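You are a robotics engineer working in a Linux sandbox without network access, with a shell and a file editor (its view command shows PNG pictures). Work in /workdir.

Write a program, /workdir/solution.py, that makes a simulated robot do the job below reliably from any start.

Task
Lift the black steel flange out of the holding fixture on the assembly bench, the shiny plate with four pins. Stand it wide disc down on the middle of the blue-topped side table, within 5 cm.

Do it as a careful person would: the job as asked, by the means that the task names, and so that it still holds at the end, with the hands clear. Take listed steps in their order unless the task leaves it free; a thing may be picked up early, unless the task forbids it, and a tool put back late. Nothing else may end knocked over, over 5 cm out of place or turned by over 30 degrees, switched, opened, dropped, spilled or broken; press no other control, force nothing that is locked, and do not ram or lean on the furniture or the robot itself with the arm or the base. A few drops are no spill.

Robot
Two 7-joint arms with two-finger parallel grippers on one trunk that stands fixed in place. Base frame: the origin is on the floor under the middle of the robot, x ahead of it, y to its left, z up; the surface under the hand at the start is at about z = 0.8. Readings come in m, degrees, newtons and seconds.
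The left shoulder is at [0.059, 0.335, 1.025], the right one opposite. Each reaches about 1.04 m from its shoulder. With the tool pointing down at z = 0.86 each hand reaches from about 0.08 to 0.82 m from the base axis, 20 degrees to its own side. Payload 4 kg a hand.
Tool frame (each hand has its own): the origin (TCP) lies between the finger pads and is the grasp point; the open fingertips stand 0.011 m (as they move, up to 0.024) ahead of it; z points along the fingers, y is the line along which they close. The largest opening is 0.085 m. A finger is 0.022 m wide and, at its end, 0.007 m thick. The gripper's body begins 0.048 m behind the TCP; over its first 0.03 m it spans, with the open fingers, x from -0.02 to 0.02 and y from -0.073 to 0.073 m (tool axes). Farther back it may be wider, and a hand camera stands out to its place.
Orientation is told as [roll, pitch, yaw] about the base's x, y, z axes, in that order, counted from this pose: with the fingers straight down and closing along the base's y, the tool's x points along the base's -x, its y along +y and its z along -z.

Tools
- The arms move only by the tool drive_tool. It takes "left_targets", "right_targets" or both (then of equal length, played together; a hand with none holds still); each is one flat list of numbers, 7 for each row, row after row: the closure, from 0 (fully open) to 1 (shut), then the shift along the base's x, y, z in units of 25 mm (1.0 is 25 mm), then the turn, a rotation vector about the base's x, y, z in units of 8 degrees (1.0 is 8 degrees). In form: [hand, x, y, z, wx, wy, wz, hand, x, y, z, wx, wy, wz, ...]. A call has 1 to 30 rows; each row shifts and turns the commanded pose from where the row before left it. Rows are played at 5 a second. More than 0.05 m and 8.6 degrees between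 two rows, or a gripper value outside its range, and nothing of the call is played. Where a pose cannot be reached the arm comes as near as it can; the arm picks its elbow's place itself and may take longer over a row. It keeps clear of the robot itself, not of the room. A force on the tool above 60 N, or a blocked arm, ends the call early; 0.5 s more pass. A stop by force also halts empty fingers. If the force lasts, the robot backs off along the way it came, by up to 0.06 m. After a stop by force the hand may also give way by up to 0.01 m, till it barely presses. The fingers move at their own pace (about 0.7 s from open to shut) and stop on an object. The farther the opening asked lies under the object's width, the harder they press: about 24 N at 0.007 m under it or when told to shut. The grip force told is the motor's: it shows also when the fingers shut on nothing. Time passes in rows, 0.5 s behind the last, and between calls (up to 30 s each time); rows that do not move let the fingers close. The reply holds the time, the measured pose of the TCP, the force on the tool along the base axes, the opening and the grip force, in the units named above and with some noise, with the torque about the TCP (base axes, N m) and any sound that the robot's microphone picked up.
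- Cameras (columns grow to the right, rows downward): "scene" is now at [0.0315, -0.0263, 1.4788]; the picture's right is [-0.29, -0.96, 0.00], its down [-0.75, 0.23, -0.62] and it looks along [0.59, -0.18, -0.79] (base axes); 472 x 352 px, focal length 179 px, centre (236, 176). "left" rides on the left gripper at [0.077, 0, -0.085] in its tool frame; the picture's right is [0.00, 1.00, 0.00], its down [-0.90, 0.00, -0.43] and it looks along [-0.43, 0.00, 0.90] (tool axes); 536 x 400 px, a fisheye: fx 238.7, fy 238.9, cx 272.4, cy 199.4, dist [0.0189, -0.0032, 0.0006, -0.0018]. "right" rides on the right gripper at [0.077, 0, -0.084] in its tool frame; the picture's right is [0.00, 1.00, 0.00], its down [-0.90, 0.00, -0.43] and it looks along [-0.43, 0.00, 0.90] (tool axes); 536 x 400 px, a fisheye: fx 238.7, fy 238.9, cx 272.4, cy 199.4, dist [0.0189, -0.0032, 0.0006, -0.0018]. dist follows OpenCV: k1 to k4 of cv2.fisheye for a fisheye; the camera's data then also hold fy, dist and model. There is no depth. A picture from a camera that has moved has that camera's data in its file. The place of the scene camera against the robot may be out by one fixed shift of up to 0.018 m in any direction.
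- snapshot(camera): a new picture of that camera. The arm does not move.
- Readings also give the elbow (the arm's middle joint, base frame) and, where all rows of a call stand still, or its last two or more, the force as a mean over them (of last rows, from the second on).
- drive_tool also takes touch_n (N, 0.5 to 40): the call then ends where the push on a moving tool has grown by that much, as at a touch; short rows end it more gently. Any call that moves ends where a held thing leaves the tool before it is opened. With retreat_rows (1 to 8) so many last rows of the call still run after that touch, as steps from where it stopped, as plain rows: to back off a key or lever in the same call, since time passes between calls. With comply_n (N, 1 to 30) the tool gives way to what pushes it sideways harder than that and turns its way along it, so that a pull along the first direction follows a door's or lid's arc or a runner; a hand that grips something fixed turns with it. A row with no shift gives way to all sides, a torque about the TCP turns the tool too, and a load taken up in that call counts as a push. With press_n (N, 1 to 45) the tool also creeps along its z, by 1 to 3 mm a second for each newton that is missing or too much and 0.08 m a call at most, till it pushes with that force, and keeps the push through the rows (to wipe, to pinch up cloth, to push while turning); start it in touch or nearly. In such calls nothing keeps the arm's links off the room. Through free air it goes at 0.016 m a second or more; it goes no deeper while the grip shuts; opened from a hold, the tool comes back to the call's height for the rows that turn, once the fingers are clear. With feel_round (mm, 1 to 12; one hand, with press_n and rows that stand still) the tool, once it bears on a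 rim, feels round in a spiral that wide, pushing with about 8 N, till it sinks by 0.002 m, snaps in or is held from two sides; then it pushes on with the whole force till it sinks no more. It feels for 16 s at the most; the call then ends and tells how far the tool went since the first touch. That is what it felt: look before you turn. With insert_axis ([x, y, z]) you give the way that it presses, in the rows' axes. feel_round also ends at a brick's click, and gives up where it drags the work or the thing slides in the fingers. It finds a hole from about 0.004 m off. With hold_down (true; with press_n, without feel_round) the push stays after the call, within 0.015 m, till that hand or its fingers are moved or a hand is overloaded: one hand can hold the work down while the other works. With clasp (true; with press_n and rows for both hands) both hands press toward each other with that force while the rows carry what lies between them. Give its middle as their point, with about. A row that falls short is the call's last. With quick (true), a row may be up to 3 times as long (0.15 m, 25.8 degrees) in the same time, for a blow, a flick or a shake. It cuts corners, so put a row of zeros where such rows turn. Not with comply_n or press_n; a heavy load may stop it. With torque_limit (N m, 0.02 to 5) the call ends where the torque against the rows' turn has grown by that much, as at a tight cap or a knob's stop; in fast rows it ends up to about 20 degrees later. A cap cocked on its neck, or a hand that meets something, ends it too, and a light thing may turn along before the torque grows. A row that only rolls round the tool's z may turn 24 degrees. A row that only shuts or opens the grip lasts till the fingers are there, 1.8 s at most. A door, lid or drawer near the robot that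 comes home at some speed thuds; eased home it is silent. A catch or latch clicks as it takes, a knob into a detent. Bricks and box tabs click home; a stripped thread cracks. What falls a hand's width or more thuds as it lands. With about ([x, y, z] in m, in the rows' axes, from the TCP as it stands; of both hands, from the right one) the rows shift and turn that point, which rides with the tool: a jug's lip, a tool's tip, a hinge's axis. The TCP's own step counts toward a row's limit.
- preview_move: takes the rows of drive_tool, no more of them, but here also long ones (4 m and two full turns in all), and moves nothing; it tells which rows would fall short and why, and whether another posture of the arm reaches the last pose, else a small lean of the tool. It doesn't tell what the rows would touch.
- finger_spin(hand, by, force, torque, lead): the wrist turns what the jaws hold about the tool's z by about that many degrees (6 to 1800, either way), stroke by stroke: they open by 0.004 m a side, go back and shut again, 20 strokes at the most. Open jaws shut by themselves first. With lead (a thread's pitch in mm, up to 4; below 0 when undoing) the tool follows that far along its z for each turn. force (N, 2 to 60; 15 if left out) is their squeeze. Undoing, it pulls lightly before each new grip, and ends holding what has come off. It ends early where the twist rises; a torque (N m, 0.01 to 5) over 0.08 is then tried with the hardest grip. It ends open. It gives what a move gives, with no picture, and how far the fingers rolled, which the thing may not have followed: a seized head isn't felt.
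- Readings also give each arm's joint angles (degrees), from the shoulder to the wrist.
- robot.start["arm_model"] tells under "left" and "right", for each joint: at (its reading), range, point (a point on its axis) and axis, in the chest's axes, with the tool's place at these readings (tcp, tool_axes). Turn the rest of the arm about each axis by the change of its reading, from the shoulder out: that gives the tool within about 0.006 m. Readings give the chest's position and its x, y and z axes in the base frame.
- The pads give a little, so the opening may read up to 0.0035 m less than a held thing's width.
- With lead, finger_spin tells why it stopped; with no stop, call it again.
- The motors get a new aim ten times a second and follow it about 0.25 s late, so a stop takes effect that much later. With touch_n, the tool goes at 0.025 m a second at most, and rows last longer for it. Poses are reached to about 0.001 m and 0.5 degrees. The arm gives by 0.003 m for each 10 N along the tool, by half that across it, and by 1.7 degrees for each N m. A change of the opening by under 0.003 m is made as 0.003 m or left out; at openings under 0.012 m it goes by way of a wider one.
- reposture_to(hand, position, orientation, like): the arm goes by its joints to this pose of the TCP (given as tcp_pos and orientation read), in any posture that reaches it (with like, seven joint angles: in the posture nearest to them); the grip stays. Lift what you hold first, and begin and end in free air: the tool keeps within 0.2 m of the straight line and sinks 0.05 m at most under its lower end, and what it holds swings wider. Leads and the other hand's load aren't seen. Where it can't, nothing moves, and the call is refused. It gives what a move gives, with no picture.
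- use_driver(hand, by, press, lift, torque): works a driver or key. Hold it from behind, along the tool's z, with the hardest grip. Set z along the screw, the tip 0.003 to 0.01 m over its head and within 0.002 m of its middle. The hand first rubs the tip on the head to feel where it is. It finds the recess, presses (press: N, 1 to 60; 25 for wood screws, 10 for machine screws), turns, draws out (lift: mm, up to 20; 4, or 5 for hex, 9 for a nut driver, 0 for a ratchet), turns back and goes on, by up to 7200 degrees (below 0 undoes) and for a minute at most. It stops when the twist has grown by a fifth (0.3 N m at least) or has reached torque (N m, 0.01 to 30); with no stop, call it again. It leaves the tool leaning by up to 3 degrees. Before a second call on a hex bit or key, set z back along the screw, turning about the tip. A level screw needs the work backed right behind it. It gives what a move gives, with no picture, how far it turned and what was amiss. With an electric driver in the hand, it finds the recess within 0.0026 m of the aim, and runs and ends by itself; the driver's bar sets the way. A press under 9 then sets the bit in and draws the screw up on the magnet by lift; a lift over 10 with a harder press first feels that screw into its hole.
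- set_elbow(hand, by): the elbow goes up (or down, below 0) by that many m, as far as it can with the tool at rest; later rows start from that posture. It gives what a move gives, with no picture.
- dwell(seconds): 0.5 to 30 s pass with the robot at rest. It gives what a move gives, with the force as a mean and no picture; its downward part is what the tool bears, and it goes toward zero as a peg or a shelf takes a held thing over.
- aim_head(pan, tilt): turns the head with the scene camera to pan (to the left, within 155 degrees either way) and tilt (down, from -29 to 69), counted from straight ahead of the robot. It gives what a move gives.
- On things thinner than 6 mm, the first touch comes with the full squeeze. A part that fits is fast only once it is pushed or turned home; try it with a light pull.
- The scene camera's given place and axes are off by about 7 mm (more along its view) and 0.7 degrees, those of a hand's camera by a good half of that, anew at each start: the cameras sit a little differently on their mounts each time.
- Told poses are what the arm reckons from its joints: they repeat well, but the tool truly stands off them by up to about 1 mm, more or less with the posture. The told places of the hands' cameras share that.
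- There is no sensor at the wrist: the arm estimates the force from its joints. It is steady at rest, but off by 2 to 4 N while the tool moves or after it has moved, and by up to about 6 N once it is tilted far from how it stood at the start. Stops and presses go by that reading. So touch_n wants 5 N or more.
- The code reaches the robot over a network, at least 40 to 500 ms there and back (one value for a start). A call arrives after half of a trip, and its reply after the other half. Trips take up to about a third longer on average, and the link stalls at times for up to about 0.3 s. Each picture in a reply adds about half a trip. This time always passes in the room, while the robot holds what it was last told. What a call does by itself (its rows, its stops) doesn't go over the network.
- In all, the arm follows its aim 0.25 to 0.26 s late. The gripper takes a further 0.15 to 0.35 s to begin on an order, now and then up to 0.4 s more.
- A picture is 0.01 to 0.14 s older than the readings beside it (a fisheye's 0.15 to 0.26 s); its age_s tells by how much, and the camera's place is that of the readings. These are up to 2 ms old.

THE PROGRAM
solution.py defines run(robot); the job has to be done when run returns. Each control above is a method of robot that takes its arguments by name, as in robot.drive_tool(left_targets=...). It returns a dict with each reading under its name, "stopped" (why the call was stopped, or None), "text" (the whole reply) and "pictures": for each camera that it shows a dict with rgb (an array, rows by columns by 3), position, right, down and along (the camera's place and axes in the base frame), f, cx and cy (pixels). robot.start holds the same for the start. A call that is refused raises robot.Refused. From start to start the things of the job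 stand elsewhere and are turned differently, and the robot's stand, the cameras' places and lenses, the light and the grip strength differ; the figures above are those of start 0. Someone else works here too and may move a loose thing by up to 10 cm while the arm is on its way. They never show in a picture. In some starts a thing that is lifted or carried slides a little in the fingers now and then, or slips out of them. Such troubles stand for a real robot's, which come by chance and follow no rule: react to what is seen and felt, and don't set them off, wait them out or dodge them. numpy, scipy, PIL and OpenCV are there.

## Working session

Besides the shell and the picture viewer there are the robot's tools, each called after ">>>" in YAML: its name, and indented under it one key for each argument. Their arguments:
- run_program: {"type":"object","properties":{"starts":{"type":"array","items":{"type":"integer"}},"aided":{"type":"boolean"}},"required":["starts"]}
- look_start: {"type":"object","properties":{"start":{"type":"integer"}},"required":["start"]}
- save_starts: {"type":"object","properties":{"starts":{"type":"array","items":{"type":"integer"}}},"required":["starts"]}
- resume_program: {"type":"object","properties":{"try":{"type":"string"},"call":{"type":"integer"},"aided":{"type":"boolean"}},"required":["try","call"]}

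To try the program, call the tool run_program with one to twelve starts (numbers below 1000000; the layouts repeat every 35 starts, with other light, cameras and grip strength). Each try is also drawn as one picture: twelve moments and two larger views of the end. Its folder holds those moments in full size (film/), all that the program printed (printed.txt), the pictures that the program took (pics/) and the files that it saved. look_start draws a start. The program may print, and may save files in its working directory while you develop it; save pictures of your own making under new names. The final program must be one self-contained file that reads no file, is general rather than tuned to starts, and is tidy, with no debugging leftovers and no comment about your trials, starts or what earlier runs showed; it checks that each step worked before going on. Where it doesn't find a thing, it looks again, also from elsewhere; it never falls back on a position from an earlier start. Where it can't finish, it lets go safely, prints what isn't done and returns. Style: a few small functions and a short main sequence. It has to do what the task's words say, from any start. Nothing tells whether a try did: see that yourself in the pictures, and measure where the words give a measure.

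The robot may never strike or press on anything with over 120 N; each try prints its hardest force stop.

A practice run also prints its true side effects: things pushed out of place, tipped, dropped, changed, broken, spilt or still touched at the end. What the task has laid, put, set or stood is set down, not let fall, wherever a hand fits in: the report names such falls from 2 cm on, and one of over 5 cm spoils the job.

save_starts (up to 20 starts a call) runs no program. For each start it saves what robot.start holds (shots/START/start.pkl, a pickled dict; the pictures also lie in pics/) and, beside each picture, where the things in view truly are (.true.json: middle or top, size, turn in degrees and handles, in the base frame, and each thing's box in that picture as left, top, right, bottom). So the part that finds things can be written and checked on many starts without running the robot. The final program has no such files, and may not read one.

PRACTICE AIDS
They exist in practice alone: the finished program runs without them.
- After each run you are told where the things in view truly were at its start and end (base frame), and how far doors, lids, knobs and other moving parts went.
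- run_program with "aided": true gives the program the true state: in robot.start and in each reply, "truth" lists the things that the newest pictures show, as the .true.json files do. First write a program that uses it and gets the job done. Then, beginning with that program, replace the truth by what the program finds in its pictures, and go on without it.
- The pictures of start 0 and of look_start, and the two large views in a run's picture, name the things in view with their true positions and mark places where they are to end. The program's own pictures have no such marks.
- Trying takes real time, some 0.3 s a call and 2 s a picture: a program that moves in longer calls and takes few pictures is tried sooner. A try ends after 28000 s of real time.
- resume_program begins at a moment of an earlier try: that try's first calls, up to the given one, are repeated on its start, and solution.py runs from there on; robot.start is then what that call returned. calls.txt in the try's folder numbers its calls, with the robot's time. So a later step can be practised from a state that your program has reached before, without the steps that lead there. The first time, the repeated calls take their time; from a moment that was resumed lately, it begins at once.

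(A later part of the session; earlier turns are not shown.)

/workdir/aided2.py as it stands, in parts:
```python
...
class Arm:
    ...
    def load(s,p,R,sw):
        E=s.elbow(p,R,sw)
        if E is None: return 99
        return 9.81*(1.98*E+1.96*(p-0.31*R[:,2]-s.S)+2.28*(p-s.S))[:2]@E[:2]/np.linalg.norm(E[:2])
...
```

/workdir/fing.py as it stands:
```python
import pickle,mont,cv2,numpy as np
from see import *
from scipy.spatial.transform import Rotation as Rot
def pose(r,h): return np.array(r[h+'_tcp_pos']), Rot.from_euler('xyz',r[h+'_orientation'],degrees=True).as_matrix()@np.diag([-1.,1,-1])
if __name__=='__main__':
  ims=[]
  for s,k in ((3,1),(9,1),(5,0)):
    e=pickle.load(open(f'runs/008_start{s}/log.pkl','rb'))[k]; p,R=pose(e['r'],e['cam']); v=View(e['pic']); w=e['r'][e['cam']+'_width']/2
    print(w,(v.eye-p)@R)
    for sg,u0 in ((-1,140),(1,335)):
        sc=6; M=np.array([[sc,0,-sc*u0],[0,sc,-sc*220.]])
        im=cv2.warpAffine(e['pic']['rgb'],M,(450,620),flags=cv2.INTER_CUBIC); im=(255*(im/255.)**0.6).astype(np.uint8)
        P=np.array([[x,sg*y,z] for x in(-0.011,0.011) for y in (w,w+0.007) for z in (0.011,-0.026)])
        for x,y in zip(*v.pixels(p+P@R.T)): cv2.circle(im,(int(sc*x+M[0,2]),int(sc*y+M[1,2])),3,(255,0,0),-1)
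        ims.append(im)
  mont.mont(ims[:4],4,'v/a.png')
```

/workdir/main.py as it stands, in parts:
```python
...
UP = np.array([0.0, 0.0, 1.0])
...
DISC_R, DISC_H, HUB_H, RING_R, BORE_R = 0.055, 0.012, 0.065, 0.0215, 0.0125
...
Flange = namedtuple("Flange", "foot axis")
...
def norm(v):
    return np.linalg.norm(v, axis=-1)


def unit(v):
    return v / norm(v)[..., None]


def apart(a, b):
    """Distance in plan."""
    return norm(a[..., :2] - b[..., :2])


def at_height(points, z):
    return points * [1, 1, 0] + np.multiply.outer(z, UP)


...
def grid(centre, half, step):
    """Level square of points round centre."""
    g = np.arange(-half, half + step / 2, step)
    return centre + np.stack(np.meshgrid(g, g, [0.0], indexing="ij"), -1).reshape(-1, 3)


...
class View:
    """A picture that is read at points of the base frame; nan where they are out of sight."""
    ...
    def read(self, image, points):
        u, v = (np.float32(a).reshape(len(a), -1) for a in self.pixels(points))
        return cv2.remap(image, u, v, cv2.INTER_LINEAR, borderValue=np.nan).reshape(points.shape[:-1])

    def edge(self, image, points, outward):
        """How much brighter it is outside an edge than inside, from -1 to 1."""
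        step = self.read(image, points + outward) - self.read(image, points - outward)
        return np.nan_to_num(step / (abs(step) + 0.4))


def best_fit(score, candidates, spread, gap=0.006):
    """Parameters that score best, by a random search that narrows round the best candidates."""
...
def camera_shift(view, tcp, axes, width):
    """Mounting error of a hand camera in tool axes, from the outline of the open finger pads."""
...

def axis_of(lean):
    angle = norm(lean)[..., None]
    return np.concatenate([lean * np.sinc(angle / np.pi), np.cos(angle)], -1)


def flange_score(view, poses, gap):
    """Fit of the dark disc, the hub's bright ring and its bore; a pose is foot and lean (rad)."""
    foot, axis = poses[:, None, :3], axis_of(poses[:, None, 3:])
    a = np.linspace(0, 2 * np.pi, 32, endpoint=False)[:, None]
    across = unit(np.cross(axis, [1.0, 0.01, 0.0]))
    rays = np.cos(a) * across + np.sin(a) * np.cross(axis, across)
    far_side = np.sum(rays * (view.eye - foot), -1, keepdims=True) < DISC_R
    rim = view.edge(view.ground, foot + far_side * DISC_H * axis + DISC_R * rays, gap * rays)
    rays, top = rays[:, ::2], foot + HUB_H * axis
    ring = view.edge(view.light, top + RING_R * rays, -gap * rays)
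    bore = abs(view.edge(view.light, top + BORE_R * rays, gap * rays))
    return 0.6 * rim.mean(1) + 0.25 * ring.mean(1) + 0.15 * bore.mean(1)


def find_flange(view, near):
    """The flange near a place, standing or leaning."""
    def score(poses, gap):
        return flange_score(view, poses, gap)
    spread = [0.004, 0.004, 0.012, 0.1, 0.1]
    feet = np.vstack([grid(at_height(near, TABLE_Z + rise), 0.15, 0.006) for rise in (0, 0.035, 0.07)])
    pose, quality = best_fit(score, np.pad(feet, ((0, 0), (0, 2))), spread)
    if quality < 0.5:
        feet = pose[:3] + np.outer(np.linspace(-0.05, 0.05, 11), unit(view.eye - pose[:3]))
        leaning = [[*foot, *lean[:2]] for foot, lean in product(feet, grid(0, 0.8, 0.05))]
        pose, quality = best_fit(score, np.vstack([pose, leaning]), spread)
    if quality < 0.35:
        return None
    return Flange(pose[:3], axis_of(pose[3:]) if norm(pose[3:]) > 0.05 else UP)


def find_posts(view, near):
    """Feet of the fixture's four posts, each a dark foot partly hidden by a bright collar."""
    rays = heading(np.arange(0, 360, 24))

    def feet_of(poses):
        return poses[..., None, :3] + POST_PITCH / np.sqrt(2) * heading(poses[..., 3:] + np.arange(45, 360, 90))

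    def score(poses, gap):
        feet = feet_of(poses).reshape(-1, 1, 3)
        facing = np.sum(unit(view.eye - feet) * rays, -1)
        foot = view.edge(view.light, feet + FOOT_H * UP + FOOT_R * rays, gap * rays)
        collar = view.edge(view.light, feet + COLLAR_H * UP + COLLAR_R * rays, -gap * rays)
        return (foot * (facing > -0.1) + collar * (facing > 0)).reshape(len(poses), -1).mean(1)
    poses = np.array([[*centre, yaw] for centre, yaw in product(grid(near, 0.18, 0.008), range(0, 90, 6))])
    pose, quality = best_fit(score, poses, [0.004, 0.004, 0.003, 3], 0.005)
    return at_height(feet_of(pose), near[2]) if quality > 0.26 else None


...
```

View /workdir/v/a.png

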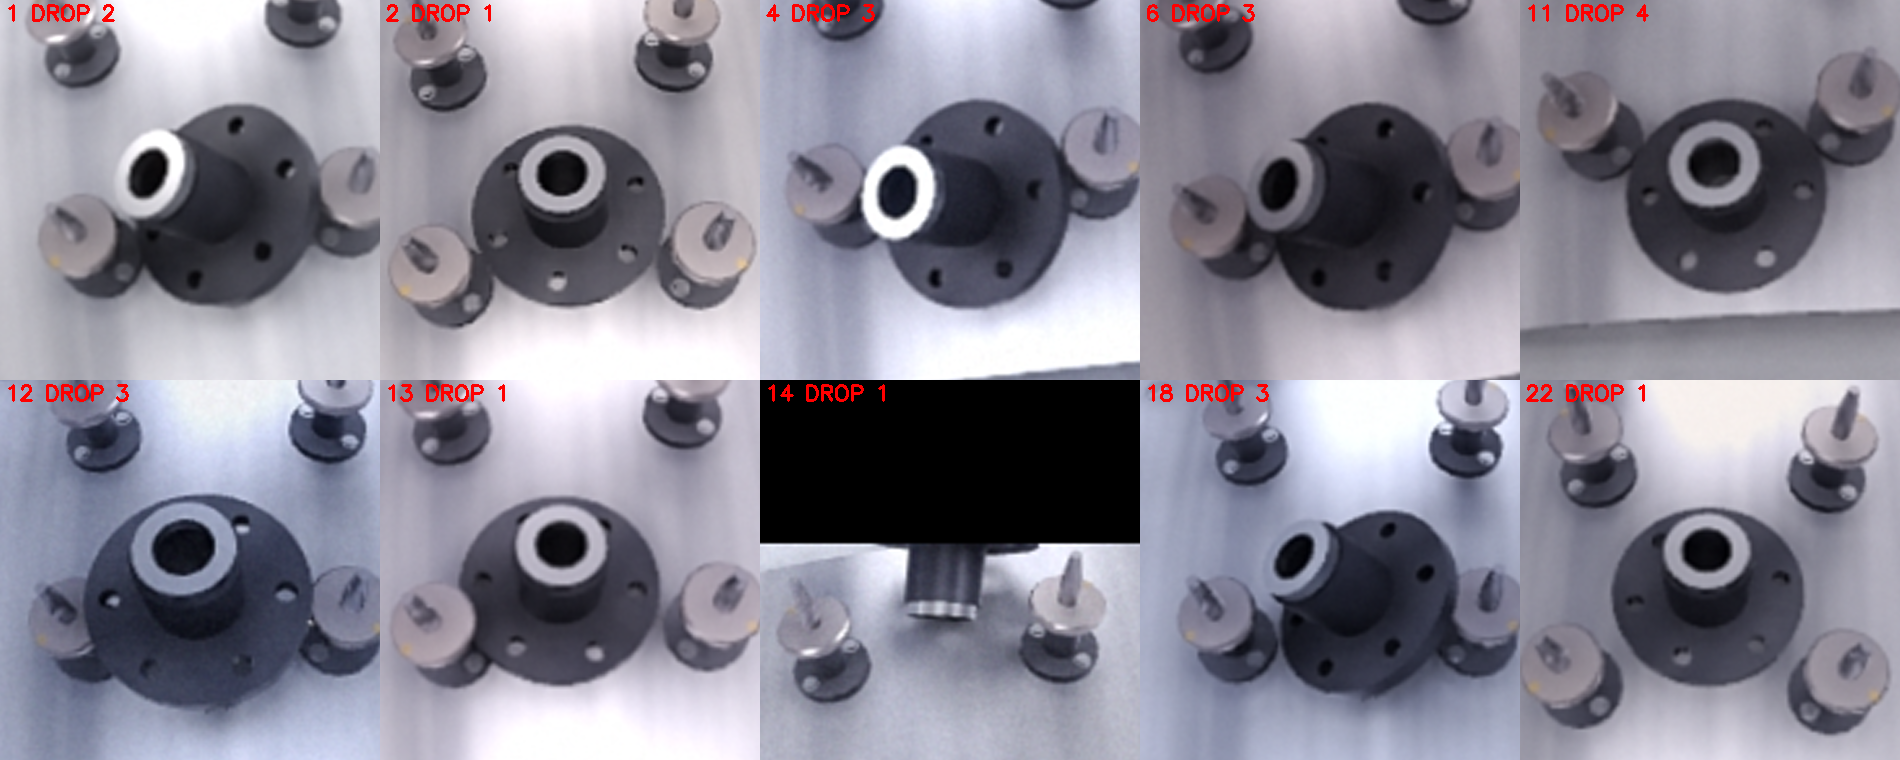

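```bash
cd /workdir; for s in 1 18; do grep -A34 DROP runs/010_start$s/log.txt | grep -v -E "^(camera_shift|find_brush)" | cut -c1-250 | tail -n +7; echo; done; grep -A60 DROP runs/010_start4/log.txt | grep -v -E "^(camera_shift|find_brush)" | cut -c1-250 | tail -n +7
```

```text
  drive l t51.4 n4 [0.594, 0.2448, 1.1126] F[-0.6, 0.7, -0.2] w0.085 g0.1 e[0.29, 0.51, 1.33] j[-36, 45, -97, 80, 61, 85, -42]   T[0.747, 0.261, 0.926] 31
  snap 6 left T[0.747, 0.261, 0.926] 31
best_fit 0.1s q=0.71
best_fit 0.3s q=0.31
best_fit 0.3s q=0.48
find_flange 0.7s Flange([0.7421, 0.2446, 0.8958], [0.042, 0.4972, 0.8666])
  snap 7 scene T[0.747, 0.261, 0.926] 31
plan_grasp 0.8s Grasp(32.468, 37.000, 0.043, 10.000)
  drive l t55.5 n8 [0.7487, 0.3101, 1.0087] F[1.6, 0.3, -1.7] w0.0663 g0.1 e[0.35, 0.53, 1.25] j[-33, 58, -82, 69, 68, 68, -77]   T[0.747, 0.261, 0.926] 31
  snap 8 left T[0.747, 0.261, 0.926] 31
best_fit 0.3s q=0.35
best_fit 0.3s q=0.35
find_flange 0.6s Flange([0.7386, 0.2627, 0.8949], [0.1697, 0.251, 0.953])
plan_grasp 0.6s Grasp(23.925, 49.000, 0.058, 10.000)
  drive l t58.8 n4 [0.7602, 0.2952, 1.0178] F[1.8, -0.7, 0.4] w0.0663 g0.0 e[0.36, 0.48, 1.28] j[-24, 53, -74, 74, 80, 68, -78]   T[0.747, 0.261, 0.926] 31
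  snap 9 left T[0.747, 0.261, 0.926] 31
best_fit 0.3s q=0.40
best_fit 0.4s q=0.40
find_flange 0.8s Flange([0.7421, 0.2667, 0.8806], [0.1031, 0.1359, 0.9853])
plan_grasp 0.7s Grasp(4.288, 34.000, 0.043, 10.000)
  drive l t61.7 n4 [0.7551, 0.2848, 1.0099] F[0.6, -0.7, -0.3] w0.0663 g0.0 e[0.37, 0.51, 1.25] j[-28, 59, -82, 68, 73, 70, -47]   T[0.747, 0.261, 0.926] 31
  snap 10 left T[0.747, 0.261, 0.926] 31
best_fit 0.3s q=0.38
best_fit 0.3s q=0.38
find_flange 0.6s Flange([0.7399, 0.2654, 0.8798], [0.1061, 0.1444, 0.9838])
  drive l t65.4 n19 [0.7521, 0.2784, 0.9702] F[5.2, -0.4, -1.8] w0.0659 g0.2 e[0.37, 0.51, 1.24] j[-28, 60, -79, 73, 74, 65, -51] stopped in row 12 (left hand): the force on the tool changed by as much as was a  T[0.747, 0.261, 0.926] 31

  drive l t51.9 n4 [0.6153, 0.3244, 1.1139] F[-0.6, -0.1, -1.4] w0.0852 g0.0 e[0.25, 0.52, 1.35] j[-43, 41, -89, 78, 56, 79, -37]   T[0.8, 0.358, 0.927] 32
  snap 6 left T[0.8, 0.358, 0.927] 32
best_fit 0.1s q=0.71
best_fit 0.3s q=0.30
best_fit 0.3s q=0.39
find_flange 0.6s Flange([0.7939, 0.3387, 0.8968], [0.0789, 0.5262, 0.8467])
  snap 7 scene T[0.8, 0.358, 0.927] 32
plan_grasp 0.7s Grasp(40.384, 52.000, 0.043, 10.000)
  drive l t55.7 n8 [0.8038, 0.4066, 1.0058] F[-1.3, -1.5, 0.9] w0.0665 g0.0 e[0.35, 0.51, 1.27] j[-30, 55, -65, 62, 68, 62, -78]   T[0.8, 0.358, 0.927] 32
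  snap 8 left T[0.8, 0.358, 0.927] 32
best_fit 0.3s q=0.49
best_fit 0.3s q=0.54
find_flange 0.6s Flange([0.7981, 0.3398, 0.9006], [0.0597, 0.5138, 0.8558])
  drive l t58.5 n18 [0.8042, 0.3975, 0.9966] F[-1.8, -0.6, 0.5] w0.0665 g0.5 e[0.36, 0.5, 1.27] j[-29, 55, -65, 64, 70, 60, -82] stopped in row 7 (left hand): the force on the tool changed by as much as was as  T[0.8, 0.358, 0.927] 32
  drive l t59.2 n1 [0.8044, 0.3977, 0.9966] F[-4.4, -0.1, 1.5] w0.0668 g1.0 e[0.36, 0.5, 1.27] j[-29, 55, -65, 63, 70, 61, -82]   T[0.8, 0.358, 0.927] 32
  drive l t60.8 n5 [0.7847, 0.4171, 1.0706] F[-1.7, -1.8, -0.8] w0.0665 g0.1 e[0.33, 0.51, 1.3] j[-32, 51, -69, 59, 64, 67, -75]   T[0.8, 0.358, 0.927] 32
let_go 0.0s False
  drive l t62.9 n8 [0.6423, 0.4006, 1.1138] F[-1.8, -1.0, -1.0] w0.0852 g0.2 e[0.24, 0.54, 1.34] j[-46, 42, -85, 74, 57, 78, -35]   T[0.8, 0.358, 0.927] 32
  snap 9 left T[0.8, 0.358, 0.927] 32
best_fit 0.1s q=0.71
best_fit 0.3s q=0.50
find_flange 0.3s Flange([0.7975, 0.3384, 0.8984], [0.0604, 0.5149, 0.8551])
  snap 10 scene T[0.8, 0.358, 0.927] 32

  drive l t54.5 n4 [0.5801, 0.2791, 1.1094] F[1.8, 0.0, 0.6] w0.0848 g0.0 e[0.26, 0.52, 1.34] j[-41, 42, -95, 82, 57, 84, -41]   T[0.718, 0.312, 0.925] 28
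  snap 6 left T[0.718, 0.312, 0.925] 28
best_fit 0.1s q=0.71
best_fit 0.3s q=0.37
best_fit 0.3s q=0.37
find_flange 0.6s Flange([0.7321, 0.3154, 0.8696], [-0.1795, 0.2395, 0.9542])
  snap 7 scene T[0.718, 0.312, 0.925] 28
plan_grasp 0.5s Grasp(38.419, 16.000, 0.043, 10.000)
  drive l t59.4 n7 [0.7092, 0.3473, 0.9951] F[0.5, 1.0, 0.0] w0.0668 g0.1 e[0.33, 0.54, 1.27] j[-36, 54, -77, 73, 62, 69, -75]   T[0.718, 0.312, 0.925] 28
  snap 8 left T[0.718, 0.312, 0.925] 28
best_fit 0.3s q=0.57
find_flange 0.3s Flange([0.7211, 0.296, 0.8959], [-0.087, 0.4728, 0.8769])
plan_grasp 0.8s Grasp(31.723, 16.000, 0.043, 10.000)
  drive l t63.0 n3 [0.7103, 0.3558, 1.0086] F[0.2, 1.2, 0.8] w0.0668 g0.1 e[0.33, 0.58, 1.23] j[-42, 62, -86, 64, 52, 73, -58]   T[0.718, 0.312, 0.925] 28
  snap 9 left T[0.718, 0.312, 0.925] 28
best_fit 0.3s q=0.57
find_flange 0.3s Flange([0.7206, 0.2963, 0.8962], [-0.0862, 0.4699, 0.8785])
  drive l t68.1 n18 [0.7166, 0.3179, 0.9342] F[-0.3, -0.3, -0.1] w0.0668 g0.1 e[0.35, 0.58, 1.2] j[-39, 66, -82, 71, 57, 64, -64]   T[0.718, 0.312, 0.925] 28
  drive l t70.2 n1 [0.7172, 0.3173, 0.9353] F[2.2, -1.5, 1.5] w0.0475 g21.8 e[0.35, 0.58, 1.2] j[-39, 66, -82, 71, 57, 64, -64]   T[0.718, 0.312, 0.925] 28
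plan_route 0.1s [[0.71, 0.3, 1.0], [0.66, 0.23, 1.0], [0.63, 0.16, 0.97], [0.59, 0.09, 0.9], [0.56, 0.02, 0.9], [0.53, -0.05, 0.9], [0.5, -0.12, 0.9], [0.46, -0.2, 0.87]]
  drive l t73.1 n7 [0.7046, 0.3188, 0.9524] F[0.1, -1.8, -12.3] w0.0475 g22.2 e[0.34, 0.58, 1.21] j[-40, 64, -84, 73, 57, 66, -65]   T[0.705, 0.313, 0.942] 27
  drive l t76.3 n14 [0.7049, 0.3185, 1.0428] F[0.9, 0.6, 0.8] w0.0 g17.5 e[0.33, 0.56, 1.25] j[-38, 59, -87, 62, 52, 76, -62] stopped in row 12 (left hand): the held thing left the tool; the commanded pose   T[0.704, 0.301, 0.907] 4
carry 0.1s False
  drive l t77.2 n1 [0.7049, 0.3187, 1.0428] F[1.0, 0.4, 0.9] w0.0 g17.9 e[0.33, 0.56, 1.25] j[-38, 59, -87, 62, 52, 76, -62]   T[0.703, 0.301, 0.906] 4
  drive l t78.9 n1 [0.7049, 0.3187, 1.0428] F[1.0, 0.5, 0.8] w0.0665 g0.1 e[0.33, 0.56, 1.25] j[-38, 59, -87, 62, 52, 76, -62]   T[0.703, 0.301, 0.906] 4
  drive l t81.2 n4 [0.6849, 0.3486, 1.1136] F[-1.6, 0.2, 0.1] w0.0665 g0.0 e[0.31, 0.55, 1.28] j[-40, 54, -90, 54, 48, 85, -57]   T[0.703, 0.301, 0.906] 4
let_go 0.0s False
  drive l t84.1 n8 [0.5859, 0.3462, 1.1093] F[0.7, -1.4, 1.7] w0.0852 g0.1 e[0.24, 0.55, 1.34] j[-48, 43, -96, 81, 58, 84, -41]   T[0.703, 0.301, 0.906] 4
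  snap 10 left T[0.703, 0.301, 0.906] 4
best_fit 0.1s q=0.71
best_fit 0.3s q=0.57
find_flange 0.3s Flange([0.7021, 0.2995, 0.874], [-0.0439, 0.0634, 0.997])
  snap 11 scene T[0.703, 0.301, 0.906] 4
plan_grasp 0.8s Grasp(-3.057, 16.000, 0.043, 10.000)
  drive l t87.8 n4 [0.6967, 0.3074, 1.003] F[0.3, -0.6, -0.1] w0.0665 g0.1 e[0.35, 0.52, 1.25] j[-32, 58, -84, 69, 66, 79, -35]   T[0.703, 0.301, 0.906] 4
  snap 12 left T[0.703, 0.301, 0.906] 4
best_fit 0.3s q=0.60
find_flange 0.3s Flange([0.7025, 0.2997, 0.8734], [-0.0407, 0.0571, 0.9975])
  drive l t93.0 n19 [0.7007, 0.3018, 0.9162] F[2.0, -0.3, -0.1] w0.0665 g0.1 e[0.37, 0.54, 1.22] j[-32, 63, -79, 77, 71, 70, -41]   T[0.703, 0.301, 0.906] 4
  drive l t94.8 n1 [0.7007, 0.3018, 0.9168] F[1.9, 0.6, 0.0] w0.0468 g22.2 e[0.37, 0.54, 1.22] j[-32, 63, -79, 77, 70, 70, -41]   T[0.703, 0.301, 0.906] 4
plan_route 0.0s [[0.69, 0.3, 1.0], [0.63, 0.25, 0.97], [0.59, 0.18, 0.91], [0.56, 0.11, 0.9], [0.53, 0.03, 0.9], [0.51, -0.04, 0.9], [0.48, -0.12, 0.9], [0.46, -0.2, 0.87]]
  drive l t97.7 n7 [0.6887, 0.2997, 0.9344] F[-1.0, -2.4, -12.9] w0.0464 g20.6 e[0.36, 0.54, 1.23] j[-33, 61, -81, 78, 69, 71, -42]   T[0.691, 0.299, 0.922] 4
  drive l t101.2 n14 [0.689, 0.2997, 1.0433] F[-2.9, -0.9, -12.2] w0.0464 g21.0 e[0.35, 0.51, 1.27] j[-30, 55, -86, 65, 64, 83, -34]   T[0.691, 0.299, 1.031] 4
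  drive l t105.2 n16 [0.5397, 0.0504, 0.9448] F[-0.2, 1.0, -10.5] w0.0464 g21.0 e[0.4, 0.4, 1.26] j[-10, 56, -84, 90, 68, 74, -49]   T[0.541, 0.05, 0.932] 0
  drive l t109.0 n15 [0.4546, -0.2147, 0.8751] F[-0.7, 0.2, -11.5] w0.0464 g20.3 e[0.41, 0.17, 1.19] j[26, 68, -75, 69, 74, 73, -39]   T[0.456, -0.216, 0.863] 1
carry 0.1s True
  drive l t112.8 n19 [0.4553, -0.2157, 0.8448] F[2.7, 1.9, -8.2] w0.0464 g20.7 e[0.42, 0.17, 1.17] j[26, 70, -75, 70, 76, 71, -40] stopped in row 15 (left hand): the force on the tool changed by as much as was a  T[0.456, -0.217, 0.833] 0
  drive l t114.9 n1 [0.455, -0.2153, 0.8437] F[-0.7, 0.9, 0.6] w0.066 g0.0 e[0.42, 0.17, 1.17] j[26, 70, -75, 70, 76, 70, -40]   T[0.456, -0.217, 0.832] 0
  drive l t116.4 n4 [0.4548, -0.2143, 0.9237] F[0.6, 0.9, -1.6] w0.0665 g0.1 e[0.4, 0.17, 1.21] j[27, 65, -78, 65, 72, 78, -36]   T[0.456, -0.217, 0.832] 0
```

```bash
cd /workdir; python - <<'E'
s=open('main.py').read()
a=s.index("def axis_of(lean):"); b=s.index("def find_posts(")
s=s[:a]+'''def axis_of(lean):
    angle = norm(lean)[..., None]
    return np.concatenate([lean * np.sinc(angle / np.pi), np.cos(angle)], -1)


def rays_round(axis, count):
    a = np.linspace(0, 2 * np.pi, count, endpoint=False)[:, None]
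    across = unit(np.cross(axis, [1.0, 0.01, 0.0]))
    return np.cos(a) * across + np.sin(a) * np.cross(axis, across)


def hub_score(view, top, rays, gap):
    """Fit of the bright ring on top of the hub and of the bore in it."""
    ring = view.edge(view.light, top + RING_R * rays, -gap * rays)
    bore = abs(view.edge(view.light, top + BORE_R * rays, gap * rays))
    return 0.6 * ring.mean(1) + 0.4 * bore.mean(1)


def flange_score(view, poses, gap):
    """Fit of the dark disc and the hub; a pose is the top of the hub and the lean of the axis (rad)."""
    top, axis = poses[:, None, :3], axis_of(poses[:, None, 3:])
    foot, rays = top - HUB_H * axis, rays_round(axis, 32)
    far_side = np.sum(rays * (view.eye - foot), -1, keepdims=True) < DISC_R
    rim = view.edge(view.ground, foot + far_side * DISC_H * axis + DISC_R * rays, gap * rays)
    return 0.6 * rim.mean(1) + 0.4 * hub_score(view, top, rays[:, ::2], gap)


def find_flange(view, near):
    """The flange near a place, standing or leaning: each likely hub is tried at all depths and leans."""
    tops = grid(at_height(near, near[2] + HUB_H), 0.16, 0.003)
    sight = unit(view.eye - tops)
    likely = np.max([hub_score(view, tops[:, None], rays_round(axis, 16), 0.004)
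                     for axis in (UP, sight[:, None])], 0)
    leans, fits = grid(0, 0.8, 0.08)[:, :2], []
    for _ in range(4):
        k = likely.argmax()
        likely[apart(tops, tops[k]) < 0.02] = -1
        poses = np.array([[*tops[k] + depth * sight[k], *lean]
                          for depth, lean in product(np.arange(-0.08, 0.07, 0.012), leans)])
        fits.append(best_fit(lambda p, gap: flange_score(view, p, gap), poses, [0.003, 0.003, 0.008, 0.06, 0.06]))
    pose, quality = max(fits, key=lambda fit: fit[1])
    if quality < 0.35:
        return None
    axis = axis_of(pose[3:]) if norm(pose[3:]) > 0.05 else UP
    return Flange(pose[:3] - HUB_H * axis, axis)


'''+s[b:]
open('main.py','w').write(s)
E
cat > ev7.py <<'E'
import pickle,glob,sys,time
import main
from main import *
from fing import pose
np.set_printoptions(precision=1,suppress=True,linewidth=170)
Q=[]; bf=main.best_fit
def spy(*a,**k):
    r=bf(*a,**k); Q.append(r); return r
main.best_fit=spy
rng=np.random.default_rng(1); E={}
for d in sorted(glob.glob(sys.argv[1])):
    L=pickle.load(open(d+'/log.pkl','rb')); S={}; n=0
    for i,e in enumerate(L):
        h=e['cam']
        if h=='scene': continue
        t=e['truth']['dark drive flange']; tcp,R=pose(e['r'],h); c=np.array(t['centre']); far=e['r'][h+'_width']>0.08
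        if far and (h not in S): S[h]=camera_shift(View(e['pic']),tcp,R,e['r'][h+'_width'])
        if i<2 or t['tilt']>60: continue
        n+=1
        if n>int(sys.argv[2]): break
        near=np.r_[c[:2]+rng.uniform(-.04,.04,2),0.87 if c[2]>0.86 else 0.8]
        t0=time.time(); Q.clear(); g=find_flange(View(e['pic'],R@S[h]),near); q=np.array([x[1] for x in Q])
        if g is None: print(d,i,'NONE',t['tilt'],q*100); continue
        err=(g.foot+0.0325*g.axis-c)*1000; dt=np.degrees(np.arccos(g.axis[2]))-t['tilt']
        E.setdefault((far,t['tilt']>10),[]).append(np.r_[err,dt,q.max()*100,q.argmax()])
        if abs(err).max()>(9 if far else 4) or abs(dt)>3.5: print(d,i,far,t['tilt'],err,round(dt),q*100,round(time.time()-t0,1))
for k in E:
    e=np.array(E[k]); print(k,len(e),e.mean(0),e.std(0),abs(e).max(0),e[:,4].min())
E
python ev7.py 'runs/010_*' 9 > o1.txt & python ev7.py 'runs/009_*' 8; wait; cat o1.txt
```

```text
runs/009_start3 10 False 0 [17.  -9.  -0.1] 0 [56.5 23.9 20.6 29.1] 1.2
(True, False) 27 [-1.5  0.5  1.7  0.  59.5  0. ] [0.8 0.8 1.3 0.  3.3 0. ] [ 4.   2.6  4.9  0.  64.3  0. ] 48.65262985229492
(False, False) 23 [ 0.3 -0.2  0.7  0.  60.9  0. ] [3.6 1.9 0.8 0.  4.3 0. ] [17.   9.   2.   0.  67.6  0. ] 46.25046920776367
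runs/010_start12 8 NONE 0 [33.8 19.5 32.3 24.3]
runs/010_start12 10 False 0 [-23.   45.1  -0.4] 0 [58.8 23.6 23.7 19.2] 1.2
runs/010_start4 14 False 0 [ 6.   2.9 -0.1] 0 [53.2 27.4 24.3 24.7] 1.2
(True, False) 32 [-1.2 -0.3  2.1  0.  58.3  0. ] [1.1 1.3 2.2 0.1 3.1 0. ] [ 3.5  3.   6.9  0.5 63.   0. ] 52.5024299621582
(False, False) 26 [-0.8  1.4  0.4  0.  59.1  0. ] [4.6 8.8 1.1 0.2 2.9 0. ] [23.  45.1  2.9  0.8 64.9  0. ] 53.216033935546875
(True, True) 12 [-1.7 -0.7 -2.3 -0.6 52.3  0. ] [1.4 1.5 1.5 0.4 5.3 0. ] [ 3.7  2.9  5.5  1.3 58.2  0. ] 39.19023513793945
(False, True) 12 [ 0.2 -0.3  0.6 -0.2 58.1  0. ] [0.6 0.8 0.9 0.5 3.9 0. ] [ 0.8  1.7  3.1  0.9 65.1  0. ] 52.84211730957031
```

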